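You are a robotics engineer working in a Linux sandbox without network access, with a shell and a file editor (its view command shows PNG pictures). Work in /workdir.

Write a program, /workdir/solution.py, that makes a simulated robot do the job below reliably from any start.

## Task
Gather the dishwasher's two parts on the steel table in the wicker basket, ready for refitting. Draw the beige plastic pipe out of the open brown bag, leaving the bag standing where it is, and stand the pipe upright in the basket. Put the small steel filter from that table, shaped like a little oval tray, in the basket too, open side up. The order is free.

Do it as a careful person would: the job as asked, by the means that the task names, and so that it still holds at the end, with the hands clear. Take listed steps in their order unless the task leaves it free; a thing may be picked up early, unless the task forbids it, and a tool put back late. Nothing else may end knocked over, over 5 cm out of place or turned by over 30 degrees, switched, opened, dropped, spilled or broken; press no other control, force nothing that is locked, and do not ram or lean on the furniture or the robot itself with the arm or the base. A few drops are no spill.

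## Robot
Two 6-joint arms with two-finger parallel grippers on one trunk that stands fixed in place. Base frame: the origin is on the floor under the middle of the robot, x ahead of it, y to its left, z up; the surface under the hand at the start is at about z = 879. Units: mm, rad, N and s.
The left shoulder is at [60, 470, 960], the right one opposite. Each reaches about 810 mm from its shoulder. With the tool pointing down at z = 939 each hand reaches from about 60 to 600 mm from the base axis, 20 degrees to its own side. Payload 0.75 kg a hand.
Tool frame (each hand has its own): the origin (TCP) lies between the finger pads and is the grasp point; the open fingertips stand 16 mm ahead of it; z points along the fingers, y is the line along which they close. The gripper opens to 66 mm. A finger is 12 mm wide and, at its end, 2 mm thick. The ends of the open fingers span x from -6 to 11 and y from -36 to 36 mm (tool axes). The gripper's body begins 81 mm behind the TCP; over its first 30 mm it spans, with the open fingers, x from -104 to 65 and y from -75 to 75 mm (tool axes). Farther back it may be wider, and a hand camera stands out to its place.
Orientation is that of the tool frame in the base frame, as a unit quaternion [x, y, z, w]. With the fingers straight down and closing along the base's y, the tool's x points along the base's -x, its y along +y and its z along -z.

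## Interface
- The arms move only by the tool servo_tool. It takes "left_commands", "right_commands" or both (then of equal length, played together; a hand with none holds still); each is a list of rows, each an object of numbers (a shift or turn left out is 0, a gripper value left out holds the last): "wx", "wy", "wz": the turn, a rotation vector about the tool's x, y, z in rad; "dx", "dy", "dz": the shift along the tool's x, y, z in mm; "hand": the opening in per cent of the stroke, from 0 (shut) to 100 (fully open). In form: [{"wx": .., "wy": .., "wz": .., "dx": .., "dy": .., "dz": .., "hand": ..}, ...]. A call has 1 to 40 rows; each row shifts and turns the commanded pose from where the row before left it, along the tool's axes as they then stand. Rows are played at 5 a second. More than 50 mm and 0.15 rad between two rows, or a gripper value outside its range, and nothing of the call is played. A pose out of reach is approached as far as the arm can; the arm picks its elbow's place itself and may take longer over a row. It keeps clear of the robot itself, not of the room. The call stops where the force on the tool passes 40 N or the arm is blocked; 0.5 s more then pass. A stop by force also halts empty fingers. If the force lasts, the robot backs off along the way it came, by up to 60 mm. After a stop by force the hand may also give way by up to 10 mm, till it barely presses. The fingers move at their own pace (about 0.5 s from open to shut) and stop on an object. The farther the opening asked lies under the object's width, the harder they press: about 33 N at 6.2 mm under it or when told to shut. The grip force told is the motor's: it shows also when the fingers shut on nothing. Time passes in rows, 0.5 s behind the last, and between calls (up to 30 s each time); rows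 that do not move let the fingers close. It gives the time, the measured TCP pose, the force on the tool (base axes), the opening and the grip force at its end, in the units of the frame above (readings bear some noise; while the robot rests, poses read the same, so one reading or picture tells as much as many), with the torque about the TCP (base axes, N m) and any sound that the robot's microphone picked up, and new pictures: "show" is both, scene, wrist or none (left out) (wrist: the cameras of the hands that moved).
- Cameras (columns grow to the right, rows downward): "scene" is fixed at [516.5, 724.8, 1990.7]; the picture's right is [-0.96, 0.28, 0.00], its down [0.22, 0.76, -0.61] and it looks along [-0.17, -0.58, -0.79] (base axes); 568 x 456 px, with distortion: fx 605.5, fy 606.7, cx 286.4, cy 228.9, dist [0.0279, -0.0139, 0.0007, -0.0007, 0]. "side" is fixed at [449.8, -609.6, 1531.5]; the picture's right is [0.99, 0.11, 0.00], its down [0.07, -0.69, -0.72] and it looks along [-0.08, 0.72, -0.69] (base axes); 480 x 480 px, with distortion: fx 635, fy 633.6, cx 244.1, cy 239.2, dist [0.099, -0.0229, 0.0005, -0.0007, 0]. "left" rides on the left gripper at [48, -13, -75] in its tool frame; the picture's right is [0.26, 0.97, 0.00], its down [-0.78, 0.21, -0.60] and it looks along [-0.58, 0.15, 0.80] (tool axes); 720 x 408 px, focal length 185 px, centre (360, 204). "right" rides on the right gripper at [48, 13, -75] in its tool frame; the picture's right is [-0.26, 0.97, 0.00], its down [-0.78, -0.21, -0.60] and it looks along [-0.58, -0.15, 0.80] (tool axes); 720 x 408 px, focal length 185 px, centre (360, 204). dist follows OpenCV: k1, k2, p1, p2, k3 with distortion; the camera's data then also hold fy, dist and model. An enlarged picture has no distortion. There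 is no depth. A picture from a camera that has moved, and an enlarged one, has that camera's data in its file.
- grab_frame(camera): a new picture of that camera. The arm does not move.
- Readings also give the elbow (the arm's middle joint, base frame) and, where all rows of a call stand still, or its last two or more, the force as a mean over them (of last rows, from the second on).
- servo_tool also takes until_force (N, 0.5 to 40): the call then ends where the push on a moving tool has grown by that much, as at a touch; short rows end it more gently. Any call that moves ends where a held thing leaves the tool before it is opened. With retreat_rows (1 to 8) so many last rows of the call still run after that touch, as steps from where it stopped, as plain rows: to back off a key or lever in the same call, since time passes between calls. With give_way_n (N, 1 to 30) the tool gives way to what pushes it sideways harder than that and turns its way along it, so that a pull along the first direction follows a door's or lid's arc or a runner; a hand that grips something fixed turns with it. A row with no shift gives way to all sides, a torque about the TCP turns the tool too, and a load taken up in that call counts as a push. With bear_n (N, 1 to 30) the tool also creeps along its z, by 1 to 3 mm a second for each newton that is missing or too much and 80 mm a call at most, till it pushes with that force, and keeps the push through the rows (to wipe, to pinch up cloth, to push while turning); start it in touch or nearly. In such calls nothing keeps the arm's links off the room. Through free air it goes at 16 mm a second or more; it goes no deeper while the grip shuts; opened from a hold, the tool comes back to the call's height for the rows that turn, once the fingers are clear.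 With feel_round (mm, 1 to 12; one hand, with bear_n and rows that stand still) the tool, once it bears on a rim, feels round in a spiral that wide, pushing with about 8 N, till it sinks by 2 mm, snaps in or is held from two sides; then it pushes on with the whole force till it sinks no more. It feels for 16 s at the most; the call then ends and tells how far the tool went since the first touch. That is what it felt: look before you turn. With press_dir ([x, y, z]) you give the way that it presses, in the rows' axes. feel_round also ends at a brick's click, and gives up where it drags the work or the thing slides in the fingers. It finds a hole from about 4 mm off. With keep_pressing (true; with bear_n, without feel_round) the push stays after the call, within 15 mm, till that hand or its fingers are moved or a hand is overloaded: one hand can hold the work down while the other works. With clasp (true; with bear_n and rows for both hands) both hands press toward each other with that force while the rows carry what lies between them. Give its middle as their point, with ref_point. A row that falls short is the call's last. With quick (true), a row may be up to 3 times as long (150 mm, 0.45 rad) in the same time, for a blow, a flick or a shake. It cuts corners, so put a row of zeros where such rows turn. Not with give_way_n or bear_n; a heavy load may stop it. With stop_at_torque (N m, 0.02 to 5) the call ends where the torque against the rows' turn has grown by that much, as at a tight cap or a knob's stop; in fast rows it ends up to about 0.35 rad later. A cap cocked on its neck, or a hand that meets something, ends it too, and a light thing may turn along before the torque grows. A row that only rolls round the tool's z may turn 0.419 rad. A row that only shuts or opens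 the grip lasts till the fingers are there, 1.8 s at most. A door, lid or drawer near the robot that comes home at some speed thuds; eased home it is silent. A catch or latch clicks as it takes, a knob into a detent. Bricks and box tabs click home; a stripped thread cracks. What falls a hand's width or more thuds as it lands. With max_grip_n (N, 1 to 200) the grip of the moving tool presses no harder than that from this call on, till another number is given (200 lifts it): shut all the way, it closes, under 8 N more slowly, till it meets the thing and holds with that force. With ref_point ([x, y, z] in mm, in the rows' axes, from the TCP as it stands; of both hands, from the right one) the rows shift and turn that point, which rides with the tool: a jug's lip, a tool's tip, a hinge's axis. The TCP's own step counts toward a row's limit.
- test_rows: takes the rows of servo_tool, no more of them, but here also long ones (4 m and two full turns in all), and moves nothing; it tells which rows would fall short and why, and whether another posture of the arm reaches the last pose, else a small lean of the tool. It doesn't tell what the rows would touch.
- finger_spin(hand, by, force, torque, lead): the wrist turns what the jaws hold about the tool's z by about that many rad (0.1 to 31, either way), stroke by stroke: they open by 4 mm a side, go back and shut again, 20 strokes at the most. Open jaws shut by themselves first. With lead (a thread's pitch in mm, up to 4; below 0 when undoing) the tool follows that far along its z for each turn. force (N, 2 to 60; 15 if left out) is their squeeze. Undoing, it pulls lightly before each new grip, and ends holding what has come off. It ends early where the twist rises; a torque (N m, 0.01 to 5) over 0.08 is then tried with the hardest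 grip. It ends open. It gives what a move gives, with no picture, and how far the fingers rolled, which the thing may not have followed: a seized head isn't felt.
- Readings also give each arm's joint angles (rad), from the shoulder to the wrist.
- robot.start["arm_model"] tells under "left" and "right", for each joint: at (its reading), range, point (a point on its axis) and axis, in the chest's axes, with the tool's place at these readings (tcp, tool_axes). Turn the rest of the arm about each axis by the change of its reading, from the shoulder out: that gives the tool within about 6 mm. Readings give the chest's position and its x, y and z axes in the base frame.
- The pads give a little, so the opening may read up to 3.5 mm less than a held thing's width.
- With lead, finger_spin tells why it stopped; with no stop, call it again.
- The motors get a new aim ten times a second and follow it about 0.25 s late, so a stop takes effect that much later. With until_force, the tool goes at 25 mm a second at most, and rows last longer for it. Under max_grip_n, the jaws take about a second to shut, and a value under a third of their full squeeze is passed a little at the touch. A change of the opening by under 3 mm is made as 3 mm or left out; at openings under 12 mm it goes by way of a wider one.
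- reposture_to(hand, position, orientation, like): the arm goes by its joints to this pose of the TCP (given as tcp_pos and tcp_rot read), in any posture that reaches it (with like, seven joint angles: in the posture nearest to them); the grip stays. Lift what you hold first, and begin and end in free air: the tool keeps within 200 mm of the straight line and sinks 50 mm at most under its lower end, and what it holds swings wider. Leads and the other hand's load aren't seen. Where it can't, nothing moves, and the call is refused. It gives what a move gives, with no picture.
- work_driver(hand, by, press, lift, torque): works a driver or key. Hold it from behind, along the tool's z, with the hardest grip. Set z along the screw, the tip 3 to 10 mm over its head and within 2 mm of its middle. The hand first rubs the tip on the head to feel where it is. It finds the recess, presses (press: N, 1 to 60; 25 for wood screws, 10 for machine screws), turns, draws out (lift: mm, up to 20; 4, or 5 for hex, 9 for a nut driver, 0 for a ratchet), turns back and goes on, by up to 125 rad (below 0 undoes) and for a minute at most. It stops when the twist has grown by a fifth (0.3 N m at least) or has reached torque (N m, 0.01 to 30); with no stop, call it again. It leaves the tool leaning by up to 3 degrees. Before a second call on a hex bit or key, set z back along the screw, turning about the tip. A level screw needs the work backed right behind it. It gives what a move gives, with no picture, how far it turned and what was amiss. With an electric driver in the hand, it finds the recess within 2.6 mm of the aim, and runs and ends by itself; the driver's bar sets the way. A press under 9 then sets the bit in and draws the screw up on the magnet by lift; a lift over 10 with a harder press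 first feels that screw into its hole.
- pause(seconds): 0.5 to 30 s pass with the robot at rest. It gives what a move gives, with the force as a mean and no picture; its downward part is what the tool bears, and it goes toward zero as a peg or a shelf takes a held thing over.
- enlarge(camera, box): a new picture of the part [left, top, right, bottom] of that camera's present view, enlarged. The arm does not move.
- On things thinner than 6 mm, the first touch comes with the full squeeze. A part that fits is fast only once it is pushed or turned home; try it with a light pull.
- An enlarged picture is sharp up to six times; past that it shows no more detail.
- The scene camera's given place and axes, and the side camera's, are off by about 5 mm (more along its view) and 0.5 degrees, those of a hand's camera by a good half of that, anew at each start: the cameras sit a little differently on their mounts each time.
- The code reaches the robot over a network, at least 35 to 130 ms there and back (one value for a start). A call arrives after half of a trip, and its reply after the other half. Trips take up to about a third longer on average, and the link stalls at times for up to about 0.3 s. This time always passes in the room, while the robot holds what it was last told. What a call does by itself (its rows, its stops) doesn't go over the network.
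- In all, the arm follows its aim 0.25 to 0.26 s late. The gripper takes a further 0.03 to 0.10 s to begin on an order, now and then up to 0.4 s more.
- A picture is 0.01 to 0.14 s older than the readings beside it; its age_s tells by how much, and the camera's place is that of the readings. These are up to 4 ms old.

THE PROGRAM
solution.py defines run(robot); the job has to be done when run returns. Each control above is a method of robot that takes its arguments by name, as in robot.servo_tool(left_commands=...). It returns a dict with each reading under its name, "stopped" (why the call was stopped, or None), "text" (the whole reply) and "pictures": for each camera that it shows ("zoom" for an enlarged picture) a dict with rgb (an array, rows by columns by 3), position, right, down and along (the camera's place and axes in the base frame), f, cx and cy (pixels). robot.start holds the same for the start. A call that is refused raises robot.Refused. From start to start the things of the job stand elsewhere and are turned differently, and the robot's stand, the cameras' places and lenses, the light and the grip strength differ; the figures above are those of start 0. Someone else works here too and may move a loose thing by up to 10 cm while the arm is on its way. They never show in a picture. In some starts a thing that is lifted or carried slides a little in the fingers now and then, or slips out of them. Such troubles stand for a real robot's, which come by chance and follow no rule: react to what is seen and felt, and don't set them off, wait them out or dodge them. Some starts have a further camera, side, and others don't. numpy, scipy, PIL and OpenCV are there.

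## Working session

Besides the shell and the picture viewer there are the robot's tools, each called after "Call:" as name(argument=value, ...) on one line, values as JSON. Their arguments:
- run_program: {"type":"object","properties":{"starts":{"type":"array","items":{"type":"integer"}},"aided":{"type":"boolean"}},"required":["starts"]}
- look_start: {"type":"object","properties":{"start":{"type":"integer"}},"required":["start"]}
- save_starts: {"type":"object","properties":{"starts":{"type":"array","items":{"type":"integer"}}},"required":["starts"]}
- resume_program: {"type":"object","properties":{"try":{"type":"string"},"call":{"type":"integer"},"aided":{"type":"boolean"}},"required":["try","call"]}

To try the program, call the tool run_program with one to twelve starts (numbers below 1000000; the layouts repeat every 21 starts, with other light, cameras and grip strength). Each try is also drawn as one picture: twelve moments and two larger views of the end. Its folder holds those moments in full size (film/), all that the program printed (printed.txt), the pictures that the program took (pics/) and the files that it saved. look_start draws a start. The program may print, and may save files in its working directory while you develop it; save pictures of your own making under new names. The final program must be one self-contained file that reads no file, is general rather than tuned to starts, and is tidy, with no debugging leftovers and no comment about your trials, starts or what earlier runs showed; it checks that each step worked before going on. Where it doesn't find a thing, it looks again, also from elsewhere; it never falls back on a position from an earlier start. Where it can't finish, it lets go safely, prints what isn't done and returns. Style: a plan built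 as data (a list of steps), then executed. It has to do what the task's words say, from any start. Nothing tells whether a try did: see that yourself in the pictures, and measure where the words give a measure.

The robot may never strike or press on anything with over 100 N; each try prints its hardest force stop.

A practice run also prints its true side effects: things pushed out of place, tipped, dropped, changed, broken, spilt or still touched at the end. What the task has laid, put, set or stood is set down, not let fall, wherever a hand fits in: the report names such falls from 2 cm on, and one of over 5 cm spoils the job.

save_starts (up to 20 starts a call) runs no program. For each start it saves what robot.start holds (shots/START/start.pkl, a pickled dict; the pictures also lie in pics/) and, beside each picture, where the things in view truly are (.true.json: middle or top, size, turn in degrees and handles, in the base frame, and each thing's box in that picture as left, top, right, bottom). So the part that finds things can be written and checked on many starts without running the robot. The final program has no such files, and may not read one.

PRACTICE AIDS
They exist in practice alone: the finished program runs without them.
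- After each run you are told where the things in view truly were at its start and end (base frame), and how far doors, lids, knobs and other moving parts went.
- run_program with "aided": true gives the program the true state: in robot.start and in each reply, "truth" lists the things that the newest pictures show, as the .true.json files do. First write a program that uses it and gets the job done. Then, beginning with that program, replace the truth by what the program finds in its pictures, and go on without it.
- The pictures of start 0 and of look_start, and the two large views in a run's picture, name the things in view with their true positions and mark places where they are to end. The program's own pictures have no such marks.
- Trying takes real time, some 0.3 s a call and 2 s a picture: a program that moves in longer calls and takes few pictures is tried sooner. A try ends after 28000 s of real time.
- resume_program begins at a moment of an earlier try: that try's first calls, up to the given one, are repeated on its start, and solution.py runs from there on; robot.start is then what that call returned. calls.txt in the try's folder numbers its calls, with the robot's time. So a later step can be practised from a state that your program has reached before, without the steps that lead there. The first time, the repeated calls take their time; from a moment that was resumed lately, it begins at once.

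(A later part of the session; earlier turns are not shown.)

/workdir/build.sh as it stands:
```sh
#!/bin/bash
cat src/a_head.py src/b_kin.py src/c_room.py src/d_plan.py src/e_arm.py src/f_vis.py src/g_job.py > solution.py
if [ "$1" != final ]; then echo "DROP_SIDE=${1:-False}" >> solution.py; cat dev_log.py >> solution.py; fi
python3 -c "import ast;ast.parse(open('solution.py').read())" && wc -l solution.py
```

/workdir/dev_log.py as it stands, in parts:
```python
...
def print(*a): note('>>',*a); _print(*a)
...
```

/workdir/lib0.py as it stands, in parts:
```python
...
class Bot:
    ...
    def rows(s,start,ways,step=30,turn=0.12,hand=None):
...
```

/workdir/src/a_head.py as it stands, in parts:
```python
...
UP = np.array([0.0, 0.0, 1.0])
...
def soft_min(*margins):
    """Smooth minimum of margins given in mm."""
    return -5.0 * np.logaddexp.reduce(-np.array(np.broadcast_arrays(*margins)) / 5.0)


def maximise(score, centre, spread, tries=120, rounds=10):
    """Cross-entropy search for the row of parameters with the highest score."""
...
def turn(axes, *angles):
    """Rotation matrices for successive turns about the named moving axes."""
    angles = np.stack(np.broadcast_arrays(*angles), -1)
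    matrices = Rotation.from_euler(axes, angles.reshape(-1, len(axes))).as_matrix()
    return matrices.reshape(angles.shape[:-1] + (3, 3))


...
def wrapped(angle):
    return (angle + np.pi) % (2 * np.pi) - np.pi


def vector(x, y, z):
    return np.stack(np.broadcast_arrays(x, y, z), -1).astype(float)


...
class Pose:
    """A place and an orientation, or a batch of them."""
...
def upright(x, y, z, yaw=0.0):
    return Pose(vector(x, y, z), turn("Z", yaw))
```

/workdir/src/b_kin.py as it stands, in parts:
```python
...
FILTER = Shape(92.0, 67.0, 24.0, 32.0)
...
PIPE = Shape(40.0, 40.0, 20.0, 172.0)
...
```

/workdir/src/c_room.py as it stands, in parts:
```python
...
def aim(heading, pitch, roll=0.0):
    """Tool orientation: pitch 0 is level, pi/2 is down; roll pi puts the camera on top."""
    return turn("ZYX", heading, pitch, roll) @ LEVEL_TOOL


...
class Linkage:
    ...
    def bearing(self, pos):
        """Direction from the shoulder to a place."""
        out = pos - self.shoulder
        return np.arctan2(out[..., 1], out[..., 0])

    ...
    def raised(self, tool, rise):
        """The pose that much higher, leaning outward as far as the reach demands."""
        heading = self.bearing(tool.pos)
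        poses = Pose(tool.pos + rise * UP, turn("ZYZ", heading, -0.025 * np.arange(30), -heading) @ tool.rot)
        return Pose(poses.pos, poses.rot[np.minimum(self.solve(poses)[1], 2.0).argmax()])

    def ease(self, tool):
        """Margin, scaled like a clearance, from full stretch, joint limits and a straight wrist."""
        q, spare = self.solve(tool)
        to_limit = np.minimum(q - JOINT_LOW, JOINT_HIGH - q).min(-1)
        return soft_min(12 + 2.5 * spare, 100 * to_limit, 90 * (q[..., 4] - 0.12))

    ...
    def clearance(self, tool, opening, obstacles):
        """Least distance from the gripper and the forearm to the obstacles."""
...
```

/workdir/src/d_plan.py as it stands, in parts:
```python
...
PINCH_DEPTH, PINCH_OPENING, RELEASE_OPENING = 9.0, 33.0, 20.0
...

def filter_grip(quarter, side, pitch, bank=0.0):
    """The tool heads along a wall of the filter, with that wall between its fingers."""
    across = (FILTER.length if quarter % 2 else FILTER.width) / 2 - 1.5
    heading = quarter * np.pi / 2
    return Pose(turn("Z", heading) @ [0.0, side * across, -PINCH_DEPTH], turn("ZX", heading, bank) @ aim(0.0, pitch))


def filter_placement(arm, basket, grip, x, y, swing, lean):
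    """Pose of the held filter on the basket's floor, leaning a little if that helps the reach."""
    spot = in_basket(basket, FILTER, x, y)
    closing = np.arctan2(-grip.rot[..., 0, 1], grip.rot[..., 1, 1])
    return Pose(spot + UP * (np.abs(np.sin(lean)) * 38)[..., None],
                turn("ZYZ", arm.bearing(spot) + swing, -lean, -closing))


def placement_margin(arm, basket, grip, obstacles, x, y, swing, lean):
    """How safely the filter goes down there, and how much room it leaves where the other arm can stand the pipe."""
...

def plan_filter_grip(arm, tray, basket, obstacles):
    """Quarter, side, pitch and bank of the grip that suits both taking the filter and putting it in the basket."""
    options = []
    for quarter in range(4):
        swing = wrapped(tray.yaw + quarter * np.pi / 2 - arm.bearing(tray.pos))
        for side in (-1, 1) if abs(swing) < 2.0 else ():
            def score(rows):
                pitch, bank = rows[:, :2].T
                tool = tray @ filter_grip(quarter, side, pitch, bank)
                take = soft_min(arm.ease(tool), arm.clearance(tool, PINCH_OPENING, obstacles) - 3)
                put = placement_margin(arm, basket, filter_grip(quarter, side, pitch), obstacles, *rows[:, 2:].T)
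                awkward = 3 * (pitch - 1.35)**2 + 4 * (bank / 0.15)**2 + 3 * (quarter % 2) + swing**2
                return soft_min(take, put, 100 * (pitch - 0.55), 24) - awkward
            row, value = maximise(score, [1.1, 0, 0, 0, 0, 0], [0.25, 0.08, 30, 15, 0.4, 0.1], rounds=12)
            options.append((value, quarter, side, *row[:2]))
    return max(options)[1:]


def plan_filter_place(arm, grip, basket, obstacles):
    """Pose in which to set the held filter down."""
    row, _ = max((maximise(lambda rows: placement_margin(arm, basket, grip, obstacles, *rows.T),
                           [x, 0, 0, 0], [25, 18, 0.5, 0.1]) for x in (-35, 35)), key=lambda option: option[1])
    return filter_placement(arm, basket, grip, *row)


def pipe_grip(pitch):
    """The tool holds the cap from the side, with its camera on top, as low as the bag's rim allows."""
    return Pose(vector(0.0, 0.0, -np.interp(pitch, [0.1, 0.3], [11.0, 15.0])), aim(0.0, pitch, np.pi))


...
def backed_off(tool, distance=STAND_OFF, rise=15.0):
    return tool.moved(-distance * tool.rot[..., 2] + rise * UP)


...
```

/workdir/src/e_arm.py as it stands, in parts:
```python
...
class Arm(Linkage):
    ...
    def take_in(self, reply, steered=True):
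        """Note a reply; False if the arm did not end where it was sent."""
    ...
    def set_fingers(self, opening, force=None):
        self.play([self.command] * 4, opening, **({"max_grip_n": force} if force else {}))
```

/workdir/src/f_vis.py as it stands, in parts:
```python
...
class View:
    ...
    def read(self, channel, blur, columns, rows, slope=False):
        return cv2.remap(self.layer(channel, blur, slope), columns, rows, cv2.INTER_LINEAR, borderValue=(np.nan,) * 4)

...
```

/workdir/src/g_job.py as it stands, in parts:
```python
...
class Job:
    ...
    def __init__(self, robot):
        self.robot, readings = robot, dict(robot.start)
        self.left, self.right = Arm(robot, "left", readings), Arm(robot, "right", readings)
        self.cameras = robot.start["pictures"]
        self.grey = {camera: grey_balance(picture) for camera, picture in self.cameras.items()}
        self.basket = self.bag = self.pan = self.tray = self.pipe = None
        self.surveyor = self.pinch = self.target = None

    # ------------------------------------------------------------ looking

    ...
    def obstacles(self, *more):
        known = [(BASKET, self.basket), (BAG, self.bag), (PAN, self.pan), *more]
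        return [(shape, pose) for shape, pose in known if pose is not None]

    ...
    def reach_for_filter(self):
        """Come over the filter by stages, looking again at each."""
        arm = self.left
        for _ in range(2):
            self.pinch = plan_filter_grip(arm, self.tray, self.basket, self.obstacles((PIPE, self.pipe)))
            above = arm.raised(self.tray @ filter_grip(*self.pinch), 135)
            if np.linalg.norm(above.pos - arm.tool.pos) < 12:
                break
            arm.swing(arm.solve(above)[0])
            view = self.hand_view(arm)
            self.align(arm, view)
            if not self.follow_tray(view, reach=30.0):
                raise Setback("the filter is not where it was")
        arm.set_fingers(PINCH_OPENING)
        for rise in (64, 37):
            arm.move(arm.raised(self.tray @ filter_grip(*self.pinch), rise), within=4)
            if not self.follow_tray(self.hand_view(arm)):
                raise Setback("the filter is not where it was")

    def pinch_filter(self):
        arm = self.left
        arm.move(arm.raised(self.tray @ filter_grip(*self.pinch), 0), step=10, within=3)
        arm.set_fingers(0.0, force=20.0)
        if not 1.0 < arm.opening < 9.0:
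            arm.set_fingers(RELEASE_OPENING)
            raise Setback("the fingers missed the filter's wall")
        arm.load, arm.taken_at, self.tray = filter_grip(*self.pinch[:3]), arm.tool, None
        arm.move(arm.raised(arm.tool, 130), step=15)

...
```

```bash
cd /workdir && cat src/e_arm.py
```

```text
# ---------------------------------------------------------------- moving an arm

class Arm(Linkage):
    """Moves one arm along joint paths and makes up for its sag and friction."""

    def __init__(self, robot, hand, readings):
        super().__init__(hand)
        self.robot, self.readings = robot, readings
        self.goal = self.command = self.joints
        self.learned = np.zeros((2, 6))
        self.levelled = False
        self.load = self.taken_at = None

    @property
    def joints(self):
        return np.delete(self.readings[self.hand + "_joint angles"], 2)

    @property
    def tool(self):
        return self.pose(self.joints)

    @property
    def opening(self):
        return self.readings[self.hand + "_width"]

    @property
    def held(self):
        return self.tool @ self.load.inverse()

    def correct(self, view, offset):
        """The hand, and with it this view from it, truly lies that much farther on."""
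        self.shift, view.camera = self.shift + offset, view.camera.moved(offset)

    def lead(self, q, direction=0):
        """How far each joint's command must lead for the joint to arrive at q, moving that way."""
        tool, wrist, _ = self.chain(q)
        lever = np.hypot(*((tool.pos + wrist) / 2 - self.shoulder)[:2])
        down, up = self.learned + 1e-3 * np.array([[-3, -10 - 0.072 * lever, -18, -4, -8, -5], [3, -5, 5, 4, 4, 5]])
        return (up + down) / 2 + direction * (up - down) / 2

    def take_in(self, reply, steered=True):
        """Note a reply; False if the arm did not end where it was sent."""
        self.readings.update(reply)
        followed = steered and not reply["stopped"] and "short" not in reply["text"]
        if not followed:
            self.goal, self.command = self.joints, self.joints + self.lead(self.joints)
        if self.load is not None and ("left the tool" in (reply["stopped"] or "") or self.opening < 0.6):
            self.load = None
            raise Setback(f"the load slipped out of the {self.hand} hand")
        return followed

    def play(self, commands, opening=None, **options):
        """Send joint commands as rows of the tool."""
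        rows = []
        for command in commands:
            step = self.chain(self.command)[0].inverse() @ self.chain(command)[0]
            count = int(max(np.linalg.norm(step.pos) / 40, Rotation.from_matrix(step.rot).magnitude() / 0.13)) + 1
            poses = self.chain(np.linspace(self.command, command, count + 1))[0]
            steps = Pose(poses.pos[:-1], poses.rot[:-1]).inverse() @ Pose(poses.pos[1:], poses.rot[1:])
            for values in np.c_[steps.pos, Rotation.from_matrix(steps.rot).as_rotvec()].tolist():
                rows.append(dict(zip(("dx", "dy", "dz", "wx", "wy", "wz"), values)))
            self.command = command
        if opening is not None:
            rows[0]["hand"] = 100.0 * opening / FULL_OPENING
        return all(self.take_in(self.robot.servo_tool(**{self.hand + "_commands": rows[first:first + 40]}, **options))
                   for first in range(0, len(rows), 40))

    def trace(self, path):
        """Follow a list of joint angles and come to rest at the last."""
        commands, last = [], self.joints
        for q in path:
            direction = np.sign(q - last) * (np.abs(q - last) > 0.0015)
            last = np.where(direction != 0, q, last)
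            if not commands:
                commands.append(self.joints + self.lead(q, direction))
            commands.append(q + self.lead(q, direction))
        self.goal = q
        if not self.play(commands + [commands[-1]] * 2 + [q + self.lead(q)]):
            return False
        miss = 0.7 * np.clip(q - self.joints, -0.015, 0.015)
        self.learned = 0.8 * self.learned + [miss * (direction < 0), miss * (direction > 0)]
        return True

    def line(self, target, step):
        """Joint angles along the straight line to a pose of the tool."""
        start = self.pose(self.goal)
        spin = Rotation.from_matrix(start.rot.T @ target.rot).as_rotvec()
        count = int(max(np.linalg.norm(target.pos - start.pos) / step, np.linalg.norm(spin) / 0.1)) + 1
        share = np.linspace(0, 1, count + 1)[1:, None]
        path, spare = self.solve(Pose(start.pos + share * (target.pos - start.pos),
                                      start.rot @ Rotation.from_rotvec(share * spin).as_matrix()))
        if spare[-1] < -6 or np.abs(np.diff(path, axis=0, prepend=self.goal[None])).max() > 1.5:
            raise Setback(f"a place is out of the {self.hand} arm's reach")
        return path

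    def move(self, target, step=25.0, within=8.0, arrivals=3):
        """Take the tool to a pose. Friction alone can set off a force stop, so go on while there is headway."""
        nearest, fruitless = np.inf, 0
        while fruitless < 4:
            arrivals -= self.trace(self.line(target, step))
            off = self.tool.inverse() @ target
            miss = max(np.linalg.norm(off.pos), 50 * Rotation.from_matrix(off.rot).magnitude())
            if miss < within or (miss < 12 and (arrivals <= 0 or fruitless >= 2)):
                return
            fruitless = 0 if miss < nearest - 2 else fruitless + 1
            nearest, step = min(nearest, miss), min(step, 8.0)
        raise Setback(f"the {self.hand} arm is held up")

    def swing(self, q):
        """Go by the joints to a posture in free air."""
        for _ in range(6):
            command = q + self.lead(q)
            tool = self.chain(command)[0]
            try:
                reply = self.robot.reposture_to(
                    hand=self.hand, position=tool.pos.tolist(), like=np.insert(command, 2, 0.0).tolist(),
                    orientation=Rotation.from_matrix(tool.rot).as_quat().tolist())
                self.goal, self.command = q, command
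                arrived = self.take_in(reply)
            except self.robot.Refused:
                arrived = False
            if not arrived:
                count = int(np.abs(q - self.goal).max() / 0.04) + 1
                arrived = self.trace(np.linspace(self.goal, q, count + 1)[1:])
            if arrived and np.abs(self.joints - q).max() < 0.15:
                return
        raise Setback(f"the {self.hand} arm is held up")

    def touch_down(self, lowest):
        """Sink, pressing lightly, until the load rests on something; False if nothing is met above that height."""
        while self.tool.pos[2] > lowest:
            height = self.tool.pos[2]
            self.take_in(self.robot.servo_tool(**{self.hand + "_commands": [{"dx": 0.0}] * 12}, bear_n=2.0,
                                               press_dir=(-UP @ self.tool.rot).tolist()), steered=False)
            if self.tool.pos[2] > height - 5:
                return True
        return False

    def set_fingers(self, opening, force=None):
        self.play([self.command] * 4, opening, **({"max_grip_n": force} if force else {}))
```

```bash
cd /workdir && cat src/f_vis.py
```

```text
# ---------------------------------------------------------------- reading a picture

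def grey_balance(picture):
    """Log of red over blue for the grey things that fill most of a picture."""
    rgb = picture["rgb"].astype(np.float32)
    usable = (rgb.max(2) < 240) & (rgb.min(2) > 25)
    return float(np.median(np.log((rgb[..., 0] + 4) / (rgb[..., 2] + 4))[usable])) if usable.any() else 0.0


class View:
    """One picture, read at points of the room. Hidden points read as NaN."""

    def __init__(self, picture, grey, height_doubt=0.0):
        self.picture, self.height_doubt, self.cache = picture, height_doubt, {}
        left, _, right = np.linalg.svd(np.c_[picture["right"], picture["down"], picture["along"]])
        self.camera = Pose(np.array(picture["position"], float), left @ right)
        red, green, blue = np.moveaxis(picture["rgb"].astype(np.float32), -1, 0)
        warmth, redness = (cv2.GaussianBlur(np.log((red + 4) / (other + 4)), (0, 0), 0.8) - share * grey
                           for other, share in ((blue, 1.0), (green, 0.4)))
        self.hidden = np.zeros(red.shape, np.uint8)
        self.channels = {"light": np.log((red + green + blue) / 3 + 12),
                         "glow": np.log(np.maximum(red - float(np.exp(grey)) * blue, 0) + 25),
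                         "warm": np.clip((warmth - 0.2) / 0.3, 0, 1),
                         "tinted": np.clip((np.abs(warmth) - 0.25) / 0.2, 0, 1),
                         "yellow": np.clip((warmth - 3 * redness - 0.15) / 0.2, 0, 1) * (warmth > 0.6) * (green > 50)}

    def project(self, points):
        """Column and row of each point, counted from the middle of the first pixel."""
        lens = self.picture
        local = ((points - self.camera.pos) @ self.camera.rot).astype(np.float32)
        depth = np.maximum(local[..., 2], 1.0)
        x, y = local[..., 0] / depth, local[..., 1] / depth
        if "dist" in lens:
            square = np.minimum(x * x + y * y, 1.0)
            stretch = 1 + square * (float(lens["dist"][0]) + square * float(lens["dist"][1]))
            x, y = x * stretch, y * stretch
        return (x * float(lens["f"]) + float(lens["cx"] - 0.5),
                y * float(lens.get("fy", lens["f"])) + float(lens["cy"] - 0.5))

    def rays(self, pixels):
        """Directions in which pixels of an undistorted picture look."""
        flat = (pixels + 0.5 - [self.picture["cx"], self.picture["cy"]]) / self.picture["f"]
        return vector(flat[..., 0], flat[..., 1], 1.0) @ self.camera.rot.T

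    def scale(self, point):
        """Pixels to the millimetre on a level surface at a point."""
        sight = point - self.camera.pos
        slant = np.sqrt(max(abs(sight[2]) / np.linalg.norm(sight), 0.3))
        return self.picture["f"] * slant / max(sight @ self.camera.rot[:, 2], 0.6 * np.linalg.norm(sight), 40.0)

    def hide(self, points, margin=3.0):
        """Leave out what lies behind the convex hull of these points."""
        spread = (points[:, None] + margin * np.vstack([np.eye(3), -np.eye(3)])).reshape(-1, 3)
        pixels = np.clip(np.stack(self.project(spread), -1), -2e4, 2e4)
        cv2.fillConvexPoly(self.hidden, cv2.convexHull(pixels.astype(np.int32)), 1)
        self.cache.clear()

    def unhidden(self):
        """The same view with nothing left out."""
        view = copy(self)
        view.hidden, view.cache = np.zeros_like(self.hidden), {}
        return view

    def layer(self, channel, blur, slope):
        """A blurred channel, or its gradient scaled so that every clear edge counts about 1."""
        blur = 1.4 ** max(0, round(np.log(blur) / np.log(1.4)))
        if (channel, blur, slope) not in self.cache:
            layer = cv2.GaussianBlur(self.channels[channel], (0, 0), 0.8 * blur)
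            if slope:
                layer = 2.5 * blur * np.dstack(np.gradient(layer)[::-1])
                steep = np.linalg.norm(layer, axis=2)
                layer /= (0.5 * steep + 0.7 * np.sqrt(cv2.GaussianBlur(steep**2, (0, 0), 2.5 * blur)) + 0.05)[..., None]
            layer[self.hidden > 0] = np.nan
            self.cache[channel, blur, slope] = layer.astype(np.float32)
        return self.cache[channel, blur, slope]

    def read(self, channel, blur, columns, rows, slope=False):
        return cv2.remap(self.layer(channel, blur, slope), columns, rows, cv2.INTER_LINEAR, borderValue=(np.nan,) * 4)

    def patch(self, points, channel, blur):
        return self.read(channel, blur, *self.project(points))

    def edge(self, curve, blur, **channels):
        """How well a curve lies on an edge in the best of the channels.

        A channel's value tells where it is higher: 1 left of the curve, -1 right of it, 0 either side.
        """
        columns, rows = self.project(curve)
        run_x, run_y = np.gradient(columns, axis=-1), np.gradient(rows, axis=-1)
        length, matches = np.hypot(run_x, run_y) + 1e-6, []
        for channel, side in channels.items():
            slope_x, slope_y = np.moveaxis(self.read(channel, blur, columns, rows, slope=True), -1, 0)
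            across, along = slope_x * run_y - slope_y * run_x, np.abs(slope_x * run_x + slope_y * run_y)
            matches.append(np.maximum((side * across if side else np.abs(across)) - 0.7 * along, -0.3 * length))
        return np.max(matches, axis=0) / length


def room_skew(view, degrees):
    """Turn of up to so many degrees that brings the room's straight edges onto the base axes; None if unclear."""
    grey = cv2.cvtColor(view.picture["rgb"], cv2.COLOR_RGB2GRAY)
    found = cv2.createLineSegmentDetector(cv2.LSD_REFINE_STD, 0.8, 0.7, 1.0).detect(
        (255 * (grey / 255) ** 0.6).astype(np.uint8))[0]
    ends = np.zeros((0, 2, 2)) if found is None else found.reshape(-1, 2, 2)
    lengths = np.linalg.norm(ends[:, 1] - ends[:, 0], axis=1)
    column, row = np.clip(ends.mean(1).astype(int), 0, np.array(grey.shape[::-1]) - 1).T
    usable = (lengths > 14) & (view.hidden[row, column] == 0)
    if usable.sum() < 15:
        return None
    rays = view.rays(ends[usable])
    normals, weights = unit(np.cross(rays[:, 0], rays[:, 1])), np.minimum(lengths[usable], 120)
    trials = Rotation.from_rotvec(np.radians(np.indices([2 * degrees + 1] * 3).reshape(3, -1).T - degrees)).as_matrix()
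    skew = trials[(np.exp(-(np.abs(trials @ normals.T).min(1) / 0.014) ** 2) @ weights).argmax()]
    for tolerance in (0.015, 0.012, 0.008, 0.008, 0.006, 0.006):
        turned = normals @ skew.T
        nearest = np.eye(3)[np.abs(turned).argmin(1)]
        errors, slopes = (turned * nearest).sum(1), np.cross(turned, nearest)
        trust = weights * np.exp(-(errors / tolerance) ** 2 / 2)
        firmness = slopes.T @ (slopes * trust[:, None]) + 10 * np.eye(3)
        skew = Rotation.from_rotvec(np.linalg.solve(firmness, -slopes.T @ (trust * errors))).as_matrix() @ skew
    return skew if trust.sum() > 0.28 * weights.sum() and np.linalg.eigvalsh(firmness)[0] > 70 else None


# ---------------------------------------------------------------- what the things look like
# A look lists weighted cues for a batch of poses. A perfect match of all of them adds up to about 1.

def weighted(weight, cues):
    return [(weight * share, cue) for share, cue in cues]


def tray_look(mouth, flange, count):
    """The look of a steel tray: a light flange round walls that are mostly darker, all of it grey."""
    lines = mouth.ring(count, depth=1.0), flange.ring(count, depth=1.0), mouth.ring(10, 6.0)

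    def look(view, pose, blur):
        inner, outer, inside = map(pose.carry, lines)
        return [(0.3, view.edge(inner, blur, light=-1)), (0.3, view.edge(inner, blur, light=0)),
                (0.4, view.edge(outer, blur, light=0, glow=-1)), (-0.6, view.patch(inside, "tinted", blur))]
    return look


filter_look = tray_look(Shape(89.0, 64.0, 24.0), Shape(101.0, 76.0, 21.0), 32)
pan_look = tray_look(Shape(298.5, 149.5, 24.0), Shape(326.0, 177.0, 20.0), 48)
BASKET_LINES = BASKET.ring(48, -0.7, 2.5), BASKET.ring(48, 7.5, 2.5), BASKET.ring(24, 4.0), BASKET.ring(10, 30.0, 55.0)
BAG_SIDES = np.vstack([BAG.ring(14, 1.0, depth) for depth in (25.0, 50.0, 75.0)])
BAG_NORMALS = np.tile(unit(BAG.ring(14, 1.0) - BAG.ring(14, 3.0)), (3, 1))
BAG_PRINT = vector(*np.meshgrid([-24, -8, 8, 24], [-1, 1], [-50, -62, -74])).reshape(-1, 3) * [1, BAG.width / 2, 1]
BAG_MOUTH = BAG.ring(10, 14.0)


def basket_look(view, pose, blur):
    """A glowing band of a rim round a warm floor."""
    outer, inner, rim, floor = map(pose.carry, BASKET_LINES)
    return [(0.55, view.edge(outer, blur, glow=1)), (0.25, view.edge(inner, blur, glow=-1, light=-1)),
            (0.15, view.patch(rim, "warm", blur)), (0.1, view.patch(floor, "warm", blur))]


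def arc(view, pose, radius, depth, angles):
    """Points on a circle round the pipe's axis; angles count from the side that faces the camera."""
    axis = pose.rot[:, None, :, 2]
    right = unit(np.cross(axis, view.camera.pos - pose.pos[:, None]))
    angles = np.asarray(angles)[..., None]
    return (pose.pos[:, None] - np.asarray(depth)[..., None] * axis
            + radius * (np.cos(angles) * np.cross(right, axis) + np.sin(angles) * right))


def flanks(view, pose, radius, depths):
    """The two lines that bound a round part of the pipe as the camera sees it."""
    away = np.linalg.norm(np.cross(pose.rot[:, :, 2], view.camera.pos - pose.pos), axis=-1, keepdims=True)
    angle = np.arccos(radius / np.maximum(away, 1.05 * radius))
    return arc(view, pose, radius, depths[::-1], angle), arc(view, pose, radius, depths, -angle)


def cap_look(view, pose, blur):
    """The pipe's cap: a light disc over a shaded side."""
    return [(0.4, view.edge(arc(view, pose, 20, 0, np.linspace(-1.3, 1.3, 10)), blur, light=1)),
            (0.4, view.edge(arc(view, pose, 20, 0, np.linspace(1.6, 4.7, 10)), blur, light=0)),
            *((0.1, view.edge(line, blur, light=0)) for line in flanks(view, pose, 20, np.linspace(3, 18, 4))),
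            (-0.5, view.patch(arc(view, pose, 10, 0, np.arange(6.0)), "tinted", blur))]


def past_cap(view, pose, points):
    """1 for points of the pipe that its own cap does not hide, else NaN."""
    eye, local = (view.camera.pos - pose.pos)[:, None] @ pose.rot, (points - pose.pos[:, None]) @ pose.rot
    crossing = eye + (local - eye) * eye[..., 2:] / (eye - local)[..., 2:]
    return np.where(np.linalg.norm(crossing, axis=-1) > PIPE.corner + 2, 1.0, np.nan)


def pipe_look(view, pose, blur):
    """The whole pipe: cap, shaft and the black ring near its foot."""
    shaft = flanks(view, pose, 17, np.linspace(30, 155, 14))
    ring = arc(view, pose, 19.5, 161, np.linspace(-1.3, 1.3, 10))
    return [*weighted(0.4, cap_look(view, pose, blur)),
            *((0.22, view.edge(line, blur, light=0, glow=-1) * past_cap(view, pose, line)) for line in shaft),
            (0.16, view.edge(ring, blur, light=1) * past_cap(view, pose, ring))]


def bag_look(view, pose, blur):
    """Brown sides with yellow print under a pale mouth, from which the cap may stand out."""
    sides, back = pose.carry(BAG_SIDES), np.swapaxes(pose.rot, -1, -2)
    facing = np.maximum((BAG_NORMALS @ back * unit(view.camera.pos - sides)).sum(-1), 0)
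    across = (sides[:, :14] * np.cross(UP, view.camera.pos - pose.pos)[:, None]).sum(-1)
    right, left = (np.take_along_axis(sides, index[:, None, None], 1) for index in (across.argmax(1), across.argmin(1)))
    rise = UP * np.linspace(-100, 10, 8)[:, None]
    text = pose.carry(BAG_PRINT)
    readable = ((BAG_PRINT * [0, 1, 0]) @ back * (view.camera.pos - text)).sum(-1) > 0
    yellow = view.patch(text, "yellow", max(blur, 5 * view.scale(pose.pos.mean(0))))
    return [(0.25, view.patch(sides, "warm", blur) * facing / (facing.mean(-1, keepdims=True) + 0.01)),
            (0.15, view.edge(right + rise, blur, warm=1)), (0.15, view.edge(left + rise[::-1], blur, warm=1)),
            (0.2, 2 * readable * np.minimum(3 * yellow, 1)),
            (-0.3, view.patch(pose.carry(BAG_MOUTH), "warm", blur)),
            *weighted(0.25, cap_look(view, pose.moved(PIPE_OVER_BAG * UP), blur))]


# ---------------------------------------------------------------- finding things

@dataclass
class Sighting:
    """A pose, its score, and the share of the thing that is in view there."""
    pose: Pose
    score: float
    share: float

    @property
    def match(self):
        """The score of what is in view."""
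        return self.score / max(self.share, 0.15)

    @property
    def trust(self):
        """The score, with some allowance for what is hidden."""
        return self.score / np.sqrt(max(self.share, 0.15))


def rate(view, look, poses, blur):
    return sum(weight * np.nan_to_num(cue).mean(-1) for weight, cue in look(view, poses, blur))


def nudged(pose, rows):
    """The pose shifted and turned about its origin by rows of x, y, z and a rotation vector."""
    return Pose(pose.pos + rows[..., :3], Rotation.from_rotvec(rows[..., 3:]).as_matrix() @ pose.rot)


def fit(view, look, guess, spread, blurs, tries=120, rounds=6):
    """The best match within about `spread` of a guess, sharpening through blurs given in mm."""
    spread, row = np.array(spread, float), np.zeros(6)
    for stage, blur in enumerate(np.array(blurs) * view.scale(guess.pos)):
        def score(rows):
            return rate(view, look, nudged(guess, rows), blur) - 0.004 * np.square(rows / (spread + 1e-6)).sum(-1)
        row = maximise(score, row, spread * 0.55**stage, tries, rounds)[0]
    cues = look(view, nudged(guess, row[None]), blur)
    return Sighting(nudged(guess, row), sum(weight * np.nan_to_num(cue).mean() for weight, cue in cues),
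                    np.average([np.isfinite(cue).mean() for _, cue in cues], weights=[max(cue[0], 0) for cue in cues]))


def search(view, look, xs, ys, z, step, rotations, turn_spread, allowed=None, keep=5):
    """The best match over a grid of places and orientations."""
    spots = vector(*np.mgrid[xs[0]:xs[1] + 1:step, ys[0]:ys[1] + 1:step].reshape(2, -1), z)
    spots = spots[allowed(spots)] if allowed and allowed(spots).any() else spots
    blur = 0.55 * step * view.scale(spots.mean(0))
    scores = np.array([rate(view, look, Pose(spots, rot[None]), blur) for rot in rotations])
    best, found = scores.max(0), []
    for _ in range(keep):
        index = best.argmax()
        found.append(fit(view, look, Pose(spots[index], rotations[scores[:, index].argmax()]),
                         [0.7 * step, 0.7 * step, view.height_doubt, 0, 0, turn_spread],
                         [0.4 * step, 0.15 * step], 60, 5))
        best[np.linalg.norm(spots - spots[index], axis=1) < 3 * step] = -np.inf
    return max(found, key=lambda seen: seen.trust)


def held_pipe(view, guess):
    """The pipe between the fingers, where it may have slid and swung a little: first its cap, then its lean."""
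    seen = max((fit(view, cap_look, guess @ upright(0.0, 0.0, slide), [4, 4, 5, 0.07, 0.07, 0], [2.5, 1.2, 0.7])
                for slide in (-16.0, -8.0, 0.0, 8.0)), key=lambda seen: seen.trust)
    leans = np.c_[np.zeros((289, 3)), vector(*np.mgrid[-8:9, -8:9].reshape(2, -1) * 0.03, 0.0)]
    scores = rate(view, pipe_look, nudged(seen.pose, leans), 1.2 * view.scale(guess.pos))
    starts = [guess, *(nudged(seen.pose, lean) for lean in leans[np.argsort(-scores)[:3]])]
    return max((fit(view, pipe_look, start, [1.5, 1.5, 1.5, 0.025, 0.025, 0], [1.2, 0.7]) for start in starts),
               key=lambda seen: seen.trust)


@dataclass(frozen=True)
class Thing:
    """How to find a thing: the grid to search on, and the trust from which a sighting is sure."""
    name: str
    shape: Shape
    look: Callable
    step: float
    yaws: int
    sure: float

    def find(self, view, allowed=None):
        """Search the whole table."""
        return search(view, self.look, WORK_X, (WORK_Y[0], WORK_Y[1] + self.shape.width / 2),
                      TABLE + self.shape.height, self.step,
                      turn("Z", np.arange(self.yaws) * np.pi / self.yaws), 2.0 / self.yaws, allowed)

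    def near(self, view, guess, reach):
        """Search round a guess, keeping its orientation."""
        (x, y, z), step = guess.pos, self.step / 1.5
        reach = step * np.ceil(reach / step)
        rough = search(view, self.look, (x - reach, x + reach), (y - reach, y + reach), z, step,
                       guess.rot[None], 0.5 / self.yaws, keep=3)
        return self.track(view, rough.pose, 3.0)

    def track(self, view, guess, slack=5.0, tilt=0.0):
        """Refine a guess that is good to about `slack` mm."""
        return fit(view, self.look, guess, [slack, slack, min(view.height_doubt, slack), tilt, tilt,
                                            slack / self.shape.length], [0.8 * slack, 0.4 * slack, 0.7])


THE_BASKET = Thing("basket", BASKET, basket_look, 12.0, 18, 0.6)
THE_BAG = Thing("bag", BAG, bag_look, 8.0, 6, 0.5)
THE_FILTER = Thing("filter", FILTER, filter_look, 6.0, 10, 0.62)
THE_PAN = Thing("pan", PAN, pan_look, 12.0, 18, 0.42)
THE_CAP = Thing("pipe", PIPE, cap_look, 5.0, 1, 0.62)
THE_PIPE = Thing("pipe", PIPE, pipe_look, 5.0, 1, 0.45)
```

```bash
cd /workdir && cat t_family.py t_moved.py t_plan2.py dev_log.py; cat rep.py gaps.py
```

```text
from t_moved import *
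def grip(quarter,side,pitch,bank,along,depth,corner):
    across=(FILTER.length if quarter%2 else FILTER.width)/2-1.5
    r=22.5
    pos=vector(along-r*np.sin(corner),side*(across-r*(1-np.cos(corner))),-depth)
    return upright(0.,0.,0.,quarter*np.pi/2)@Pose(pos,turn("ZX",side*corner,bank)@aim(0.,pitch))
def best(W,tray,mode):
    obs=[(PAN,W['pan']),(BASKET,W['basket'])]; out=[]
    for quarter in range(4):
        swing=wrapped(tray.yaw+quarter*np.pi/2-L.bearing(tray.pos))
        straight=(FILTER.width if quarter%2 else FILTER.length)/2-FILTER.corner
        for side in(-1,1) if abs(swing)<2 else ():
            def un(rows):
                p,b,a,d=rows.T; a=np.clip(a,-straight-(20 if mode==2 else 0),0)*(mode>0)
                return p,np.clip(b,-.3,.3),np.maximum(a,-straight),np.clip(d,3,9) if mode else 9+0*d,np.maximum(-straight-a,0)/22.5
            def score(rows):
                p,b,a,d,c=un(rows); tool=tray@grip(quarter,side,p,b,a,d,c)
                return soft_min(L.ease(tool),L.clearance(tool,33.,obs)-3,24)-4*(b/.15)**2-.3*(9-d)+.05*a-2*c
            row,v=maximise(score,[1,0,-10,6],[.25,.08,12,3],60,10); u=[x[0] for x in un(row[None])]; tool=tray@grip(quarter,side,*u)
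            out.append((v,L.clearance(tool,33.,obs),L.solve(tool)[1],quarter,side,*u))
    return np.array(max(out)[1:])
if __name__=='__main__':
  for s in (2,14):
    W,T=samples(s); T=[W['filter']]+T+([upright(737.,221.,911.,W['filter'].yaw)] if s==2 else [])
    for t in T:
        b=best(W,t,0)
        if b[0]<9: print(s,t.pos[:2].round(),b[:2].round(),b[4:6],'|',best(W,t,1),'|',best(W,t,2))
from t_plan import *
import multiprocessing as mp
def samples(s,n=16):
    W=world(s); rng=np.random.default_rng(s); out=[]; F=Shape(101.,76.,21.)
    front=W['pan'].pos[0]-500+275
    while len(out)<n:
        a,d=rng.uniform(0,6.283),rng.uniform(50,100); v=np.array([np.cos(a),np.sin(a),0])*d
        ok=True
        for k in (.33,.66,1):
            r=W['filter'].moved(v*k).carry(F.ring(24))
            if BASKET.across(W['basket'],r).min()<3 or PAN.across(W['pan'],r).min()<0 or r[:,0].min()<front: ok=False
        if ok: out.append(W['filter'].moved(v))
    return W,out
def margins(W,tray,p):
    obs=[(PAN,W['pan']),(BAG,W['bag']),(PIPE,W['pipe']),(BASKET,W['basket'])]
    tool=tray@filter_grip(*p)
    return L.clearance(tool,33.,obs),L.solve(tool)[1],L.ease(tool),np.arcsin(-tool.rot[2,2])
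def job(s):
    W,T=samples(s); obs=[(PAN,W['pan']),(BAG,W['bag']),(PIPE,W['pipe']),(BASKET,W['basket'])]
    return [(s,*t.pos[:2],*margins(W,t,plan_filter_grip(L,t,W['basket'],obs))) for t in [W['filter']]+T]
if __name__=='__main__':
    W=world(10); ob=[(BAG,W['bag'])]
    log=pickle.load(open('runs/020_start2110/log.pkl','rb'))
    for i in (66,88):
        R.skew=Rotation.from_rotvec(np.radians([3.6,1,1.8])).as_matrix(); t=R.pose(np.delete(log[i][2]['right_joint angles'],2)); t=Pose(W['pipe'].pos-[0,0,12.],t.rot)
        print('heading %.0f pitch %.2f'%(np.degrees(np.arctan2(t.rot[1,2],t.rot[0,2])),np.arcsin(-t.rot[2,2])),[round(float(R.clearance(t,o,ob)),1) for o in (66.,55.,48.,38.)])
    with mp.Pool(2) as P: A=np.array(sum(P.map(job,range(21)),[]))
    np.save('moved.npy',A)
    for s in range(21):
        a=A[A[:,0]==s]; print(s,a[0,1:3],'cl',a[:,3].round().astype(int),'min spare %.0f'%a[:,4].min(),'min pitch %.2f'%a[:,6].min())
    for th in (-5,0,3,6): print(th,((A[:,3]<th)|(A[:,4]<-4)).mean())
from t_plan import *
for s in range(21):
    W=world(s); t=time.time(); Bk=W['basket']
    obs=[(PAN,W['pan']),(BAG,W['bag']),(PIPE,W['pipe']),(BASKET,Bk)]
    p=plan_filter_grip(L,W['filter'],Bk,obs); g=filter_grip(*p[:3]); pose=plan_filter_place(L,g,Bk,obs); tray=pose.righted()
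    ob=[(BAG,W['bag']),(BASKET,Bk)]+dishwasher(W['bag'])
    tool=plan_pipe_take(R,W['pipe'].pos,Bk,tray,ob); pitch=np.arcsin(-tool.rot[2,2]); gp=pipe_grip(pitch); put=plan_pipe_place(R,gp,Bk,tray,ob); cap=(put@gp.inverse()).pos
    q=R.solve(backed_off(tool,105,55))[0]; ob2=ob+[(PIPE,W['pipe'])]
    ql=plan_outlook(R,q,put,ob2); look=R.pose(ql)
    way=R.clearance(R.pose(np.linspace(q,ql,20)),66.,ob2).min()
    top=tool.moved(160*UP); above=put.moved(OVER_RIM*UP); via=plan_detour(R,top,above,gp,W['bag'])
    cl=min(R.clearance(Pose(np.linspace(a.pos,b.pos,10),b.rot),38.,ob).min() for a,b in((top,via),(via,above)))
    print('%2d'%s,'take %.0f put %.0f gap %.0f'%(L.clearance(W['filter']@filter_grip(*p),33.,obs),L.clearance(pose@g,20.,obs),wall_gap(Bk,pose.carry(FILTER.ring(32))).min()),'| pitch %.2f cl %.0f %.0f wall %.0f tray %.0f spare %.0f %.0f'%(pitch,R.clearance(tool,66.,ob),R.clearance(put,66.,ob),wall_gap(Bk,cap)-20,FILTER.across(tray,cap)-24,R.solve(top)[1],R.solve(above)[1]),
      'look',(look.pos-put.pos).round(),'way %.0f'%way,q[3:],ql[3:],'via',(via.pos-above.pos).round()[:2],'sp %.0f gap %.0f cl %.0f'%(R.solve(via)[1],BAG.across(W['bag'],foot(via@gp.inverse()))-20,cl))


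# ======== development harness (not part of the final program)
import pickle, time, traceback
np.set_printoptions(precision=2,suppress=True,linewidth=200)
NAMES=dict(pipe='dishwasher overflow pipe',basket='bread basket',filter='dishwasher filter',bag='bag of sugar',pan='long steel pan')
_out=[]
def note(*a): _out.append(' '.join(str(x) for x in a))
_print=print
def print(*a): note('>>',*a); _print(*a)
class Logger:
    def __init__(s,robot):
        s._r=robot; s.start=robot.start; s.Refused=robot.Refused
        if DROP_SIDE: s.start=dict(s.start,pictures={k:v for k,v in s.start['pictures'].items() if k!='side'})
        s.log=[('start',None,robot.start)]; s.truth={}; s.t=0; s.note(robot.start)
    def note(s,r):
        t=r.get('truth') or []
        if isinstance(t,dict): t=t.get('things',t)
        s.truth.update({x['name']:x for x in t}); s.t=r.get('time',s.t)
    def __getattr__(s,name):
        def call(**kw):
            try: r=getattr(s._r,name)(**kw)
            except s.Refused as e:
                note('   REFUSED',name,e); raise
            s.log.append((name,kw,r)); s.note(r)
            if r.get('stopped') or 'short' in r['text']: note('   STOP',len(s.log)-1,name,(r.get('stopped') or r['text'][:400].replace('\n',' | '))[:100])
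            return r
        return call
_marks=[]; _depth=[0]; _R=[None]
def _wrap(name):
    f=getattr(Thing,name)
    def g(self,view,*a,**k):
        _depth[0]+=1
        try: r=f(self,view,*a,**k)
        finally: _depth[0]-=1
        if not _depth[0]:
            R=_R[0]; i=[j for j,(n,kw,rep) in enumerate(R.log) if any(p is view.picture for p in (rep.get('pictures') or {}).values())]
            d='' if name=='find' else 'moved %s'%(r.pose.pos-a[0].pos).round(1)
            note('     %s %s #%s'%(name,self.name,i),'match %.2f share %.2f trust %.2f'%(r.match,r.share,r.trust),r.pose.pos.round(),'yaw %.0f tilt %.1f'%(np.degrees(r.pose.yaw),np.degrees(r.pose.tilt)),d)
            _marks.append((i,self.name,r.pose.pos,r.pose.rot,view.camera.pos,view.camera.rot))
        return r
    setattr(Thing,name,g)
for _n in ('find','near','track'): _wrap(_n)
_held=held_pipe
def held_pipe(view,guess):
    r=_held(view,guess); R=_R[0]; i=[j for j,(n,kw,rep) in enumerate(R.log) if any(p is view.picture for p in (rep.get('pictures') or {}).values())]
    note('     held held #%s'%i,'match %.2f share %.2f'%(r.match,r.share),r.pose.pos.round(),'tilt %.1f'%np.degrees(r.pose.tilt),'moved',(r.pose.pos-guess.pos).round(1),'true tilt',R.truth.get(NAMES['pipe'],{}).get('tilt'))
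    _marks.append((i,'pipe',r.pose.pos,r.pose.rot,view.camera.pos,view.camera.rot)); return r
_attempt=attempt
def attempt(name,action,job):
    R=job.robot; note('==',name,'#%d t%.1f'%(len(R.log),R.t)); ok=_attempt(name,action,job)
    for a in (job.left,job.right):
        if np.abs(a.joints-getattr(a,'_last',0)).max()>.02:
            note('   end',a.hand,a.tool.pos.round(),'w',a.opening,'shift',a.shift.round(),'skew',np.degrees(Rotation.from_matrix(a.skew).as_rotvec()).round(1),'load',None if a.load is None else (a.load.pos.round(1),'tilt %.1f'%np.degrees((a.tool@a.load.inverse()).tilt)))
        a._last=a.joints
    if R.truth: note('   truth',*[(k,t['centre'],t['yaw'],t['tilt'],t['foot_top_z'][0]) for k,n in NAMES.items() if k!='pan' and n in R.truth for t in [R.truth[n]]])
    return ok
_run=run
def run(robot):
    R=_R[0]=Logger(robot); _out.clear(); _marks.clear()
    try: _run(R)
    except Exception: print(traceback.format_exc())
    finally:
        pickle.dump(R.log,open('log.pkl','wb')); pickle.dump(_marks,open('marks.pkl','wb')); open('notes.txt','w').write('\n'.join(_out)+'\n')
"""compact per-run report from log.pkl (aided) and notes.txt"""
import pickle,sys,glob,re,numpy as np
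np.set_printoptions(precision=0,suppress=True,linewidth=200)
from data import NAMES
def runs(pats): return sorted((r for p in pats for r in glob.glob(f'runs/{p}*')),key=lambda r:(r.split('_')[0],int(r.split('start')[1])))
if __name__=='__main__':
  for run in runs(sys.argv[1:]):
    log=pickle.load(open(run+'/log.pkl','rb')); T={}; rd={}; out=[]; first={}; mx={}; held=dict(left=False,right=False); tl={}
    for i,(n,kw,r) in enumerate(log):
        for hand,thing in (('left','filter'),('right','pipe')):
            rows=(kw or {}).get(hand+'_commands')
            if rows and 'hand' in rows[0]:
                if rows[0]['hand']==0: held[hand]=True; out.append('%s w%.1f'%(hand[0],r[hand+'_width']))
                elif held[hand] and thing in T:
                    held[hand]=False; t=T[thing]; out.append('rel %s h%+d tilt%d w%.1f;'%(thing,t['foot_top_z'][0]-883,t['tilt'],rd[hand+'_width']))
        rd={**rd,**r}; t=r.get('truth') or []
        if isinstance(t,dict): t=t.get('things',t)
        for x in t:
            for k,v in NAMES.items():
                if x['name']==v:
                    T[k]=x; first.setdefault(k,x)
                    if k in('bag','basket','pan'): mx[k]=max(mx.get(k,0),np.linalg.norm(np.subtract(x['centre'],first[k]['centre'])))
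                    tl[k]=max(tl.get(k,0),x['tilt'])
    N=open(run+'/notes.txt').read()
    ms={k:min([float(m) for m in re.findall(k+r' #\S+ match (\S+)',N)] or [9]) for k in('basket','filter','pipe','bag','pan')}
    print(run[5:],'t%d'%rd['time'],*out,'moved',{k:round(v) for k,v in mx.items() if v>1},'tilt',{k:v for k,v in tl.items() if v>1},'stops',N.count('STOP'),'minmatch',*['%s %.2f'%(k[:3],v) for k,v in ms.items()])
    for l in N.splitlines():
        if l.startswith('>>') and 'Done:' not in l or 'REFUSED' in l: print('      ',l[:200])
import pickle,sys,numpy as np,importlib.util
from data import NAMES
from rep import runs
spec=importlib.util.spec_from_file_location('S','solution.py'); S=importlib.util.module_from_spec(spec); sys.modules['S']=S; spec.loader.exec_module(S)
np.set_printoptions(precision=0,suppress=True,linewidth=200)
for run in runs(sys.argv[1:]):
    log=pickle.load(open(run+'/log.pkl','rb')); marks=pickle.load(open(run+'/marks.pkl','rb')); T={}
    for n,kw,r in log:
        t=r.get('truth') or []
        if isinstance(t,dict): t=t.get('things',t)
        T.update({x['name']:x for x in t})
    P={k:S.upright(*T[v]['centre'],np.radians(T[v]['yaw'])) for k,v in NAMES.items() if v in T}
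    b,f,p=P['basket'],P['filter'],P['pipe']
    B=[(m[0],m[2]) for m in marks if m[1]=='basket']; k=max(i for i,m in enumerate(B) if log[m[0][0]][0]=='enlarge')
    print('%-12s'%run[5:],'filter-wall %3.0f pipe-wall %3.0f pipe-filter %3.0f'%(S.wall_gap(b,f.carry(S.FILTER.ring(32))).min(),S.wall_gap(b,p.pos)-20,S.FILTER.across(f,p.pos)-20),'basket err',*[m[1]-b.pos-[0,0,33] for m in B[k:k+5]])
```

```bash
cd /workdir && cp -r src old/src_ctx6_start && python3 - <<'EOF'
import re
p='src/d_plan.py'; s=open(p).read()
a=s.index('def filter_grip('); b=s.index('def filter_placement(')
s=s[:a]+'''def filter_grip(quarter, side, pitch, short, depth, bank=0.0):
    """The tool heads along the filter's wall and takes it between its fingers, `short` of the middle of a side."""
    along, across = np.roll([FILTER.length, FILTER.width], quarter) / 2 - FILTER.corner
    radius = FILTER.corner - 1.5
    bend = np.maximum(short - along, 0) / radius
    pos = vector(-np.minimum(short, along) - radius * np.sin(bend), side * (across + radius * np.cos(bend)), -depth)
    return upright(0.0, 0.0, 0.0, quarter * np.pi / 2) @ Pose(pos, turn("ZX", side * bend, bank) @ aim(0.0, pitch))


'''+s[b:]
a=s.index('def plan_filter_grip('); b=s.index('def plan_filter_place(')
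s=s[:a]+'''def plan_filter_grip(arm, tray, basket, obstacles, tried):
    """The figures of a grip that suits both taking the filter and putting it in the basket; rather one not tried."""
    least, most = [0.5, 0.0, 4.0, -0.3], [1.7, 36.0, PINCH_DEPTH, 0.3]
    options = []
    for quarter in range(4):
        swing = wrapped(tray.yaw + quarter * np.pi / 2 - arm.bearing(tray.pos))
        for side in (-1, 1) if abs(swing) < 2.0 else ():
            def score(rows):
                pitch, short, depth, bank = np.clip(rows[:, :4], least, most).T
                tool = tray @ filter_grip(quarter, side, pitch, short, depth, bank)
                take = soft_min(arm.ease(tool), arm.clearance(tool, PINCH_OPENING, obstacles) - 3)
                put = placement_margin(arm, basket, filter_grip(quarter, side, pitch, short, depth), obstacles,
                                       *rows[:, 4:].T)
                awkward = 3 * (pitch - 1.35)**2 + 0.15 * short + 0.5 * (PINCH_DEPTH - depth) + 4 * (bank / 0.15)**2
                return soft_min(take, put, 100 * (pitch - 0.55), 24) - awkward
            row, value = maximise(score, [1.1, 4, PINCH_DEPTH, 0, 0, 0, 0, 0],
                                  [0.25, 14, 2.5, 0.08, 30, 15, 0.4, 0.1], tries=150, rounds=14)
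            value -= 3 * (quarter % 2) + swing**2 + 3 * tried.count((quarter, side))
            options.append((value, quarter, side, *np.clip(row[:4], least, most)))
    return max(options)[1:]


'''+s[b:]
s=s.replace('np.interp(pitch, [0.1, 0.3], [11.0, 15.0])','np.interp(pitch, [0.0, 0.3], [8.0, 15.0])')
open(p,'w').write(s)

p='src/g_job.py'; s=open(p).read()
s=s.replace('''        self.surveyor = self.pinch = self.target = None
''','''        self.surveyor = self.pinch = self.target = None
        self.walls_tried = []
''')
s=s.replace('''plan_filter_grip(arm, self.tray, self.basket, self.obstacles((PIPE, self.pipe)))
            above = arm.raised(self.tray @ filter_grip(*self.pinch), 135)
''','''plan_filter_grip(arm, self.tray, self.basket, self.obstacles((PIPE, self.pipe)),
                                          self.walls_tried)
            above = arm.raised(backed_off(self.tray @ filter_grip(*self.pinch), 60.0, 0.0), 80)
''')
s=s.replace('''        arm.set_fingers(PINCH_OPENING)
''','''        self.walls_tried.append(self.pinch[:2])
        arm.set_fingers(PINCH_OPENING)
''')
s=s.replace('filter_grip(*self.pinch[:3])','filter_grip(*self.pinch[:-1])')
open(p,'w').write(s)

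p='src/e_arm.py'; s=open(p).read()
a=s.index('        while self.tool.pos[2] > lowest:'); b=s.index('    def set_fingers')
s=s[:a]+'''        for _ in range(10):
            height = self.tool.pos[2]
            reply = self.robot.servo_tool(**{self.hand + "_commands": [{"dx": 0.0}] * 12}, bear_n=2.0,
                                          press_dir=(-UP @ self.tool.rot).tolist())
            self.take_in(reply, steered=False)
            if self.tool.pos[2] > height - 5 and not reply["stopped"]:
                return True
            if self.tool.pos[2] < lowest:
                break
        return False

'''+s[b:]
open(p,'w').write(s)
EOF
./build.sh; cat t_plan.py | head -30; grep -h "STOP" runs/019*/notes.txt runs/020*/notes.txt | cut -c1-130 | sed 's/STOP [0-9]*//' | sed 's/[0-9.]\+/N/g' | sort | uniq -c
python3 - <<'EOF'
import pickle,glob
from collections import Counter
C=Counter()
for r in sorted(glob.glob('/workdir/runs/019*')+glob.glob('/workdir/runs/020*')):
    log=pickle.load(open(r+'/log.pkl','rb'))
    for n,kw,rep in log:
        if kw and 'bear_n' in kw: C[str(rep['stopped'])[:80]]+=1
print(C)
EOF
```

```text
1423 solution.py
import time,sys,pickle,glob
exec(''.join(open(f'src/{n}.py').read() for n in ('a_head','b_kin','c_room','d_plan')))
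from summ import truth
from data import NAMES
np.set_printoptions(precision=2,suppress=True,linewidth=200)
SHOTS=sorted(int(f.split('/')[1]) for f in glob.glob('shots/*'))
def tp(t): return upright(*t['centre'][:2],t['foot_top_z'][1],np.radians(t['yaw']))
def world(s):
    T={}
    for k in SHOTS:
        if k%21==s: T={**truth(k),**T}
    T.setdefault('long steel pan',dict(centre=[550,468],foot_top_z=[0,979],yaw=0))
    W={k:tp(T[n]) for k,n in NAMES.items() if n in T}; W['bag']=W['pipe'].moved(-37*UP); return W
L,R=Linkage('left'),Linkage('right')
if __name__=='__main__':
  print(np.abs([A.chain(np.delete(d[A.hand+'_joint angles'],2))[0].pos-d[A.hand+'_tcp_pos'] for k in SHOTS for d in [pickle.load(open(f'shots/{k}/start.pkl','rb'))] for A in (L,R)]).max(0))
  for s in range(21):
    W=world(s); t=time.time(); Bk=W['basket']
    obs=[(PAN,W['pan']),(BAG,W['bag']),(PIPE,W['pipe']),(BASKET,Bk)]
    g=plan_filter_grip(L,W['filter'],Bk,obs); pose=plan_filter_place(L,g,Bk,obs); tray=pose.righted()
    ob=[(BAG,W['bag']),(BASKET,Bk)]+dishwasher(W['bag'])
    tool=plan_pipe_take(R,W['pipe'].pos,Bk,tray,ob); pitch=np.arcsin(-tool.rot[2,2]); put=plan_pipe_place(R,pipe_grip(pitch),Bk,tray,ob); cap=put.pos+11*UP
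    far=backed_off(tool,105,60); q=R.solve(far)[0]
    q0=R.folded(min(q[0],0.2)); q1=q0.copy(); q1[5]=np.sign(q[5])*2.9; q2=q0.copy(); q2[3:]=q[3:]
    ob2=ob+[(PIPE,W['pipe'])]
    def cl(*qs): return min(R.clearance(R.pose(np.linspace(a,b,20)),66.,ob2).min() for a,b in zip(qs[:-1],qs[1:]))
    qe=R.solve(backed_off(put,105,60))[0]; ob2=ob+[(PIPE,W['pipe'])]
    c1,c2=cl(q0,q1,q),cl(q0,q2,q); ob2=ob+[(PIPE,upright(*cap))]; q1=R.folded(min(qe[0],.2)); q1[5]=np.sign(qe[5])*2.9; c3=cl(R.solve(backed_off(put))[0],qe,q1)
    print('%2d'%s,'pitch %.2f'%np.arcsin(-g.rot[2,2]),'take %.0f put %.0f gap %.0f lean %.2f'%(L.clearance(W['filter']@g,33.,obs),L.clearance(pose@g,20.,obs),wall_gap(Bk,pose.carry(FILTER.ring(32))).min(),pose.tilt),'| pipe pitch %.2f wall %.0f tray %.0f spare %.0f %.0f'%(pitch,wall_gap(Bk,cap)-20,FILTER.across(tray,cap)-24,R.solve(tool.moved(155*UP))[1],R.solve(put.moved(80*UP))[1]),'far',q[3:],'transit %.0f %.0f back %.0f'%(c1,c2,c3),'t %.1f'%(time.time()-t))
      1     reposture_to stopped (left hand): the force on the tool passed its limit at N N (the readings are from after the
      2     servo_tool stopped in row N (left hand): the force on the tool passed its limit at N N (the readings are from
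     15     servo_tool stopped in row N (left hand): the force on the tool passed its limit at N N (the readings are from 
      1     servo_tool stopped in row N (left hand): the held thing left the tool; the commanded pose is now the measured o
      1     servo_tool stopped in row N (right hand): the held thing left the tool; the commanded pose is now the measured 
Counter({'None': 84, 'stopped in row 12 (left hand): the force on the tool passed its limit at 40 N (t': 2, 'stopped in row 7 (left hand): the force on the tool passed its limit at 40 N (th': 1})
```

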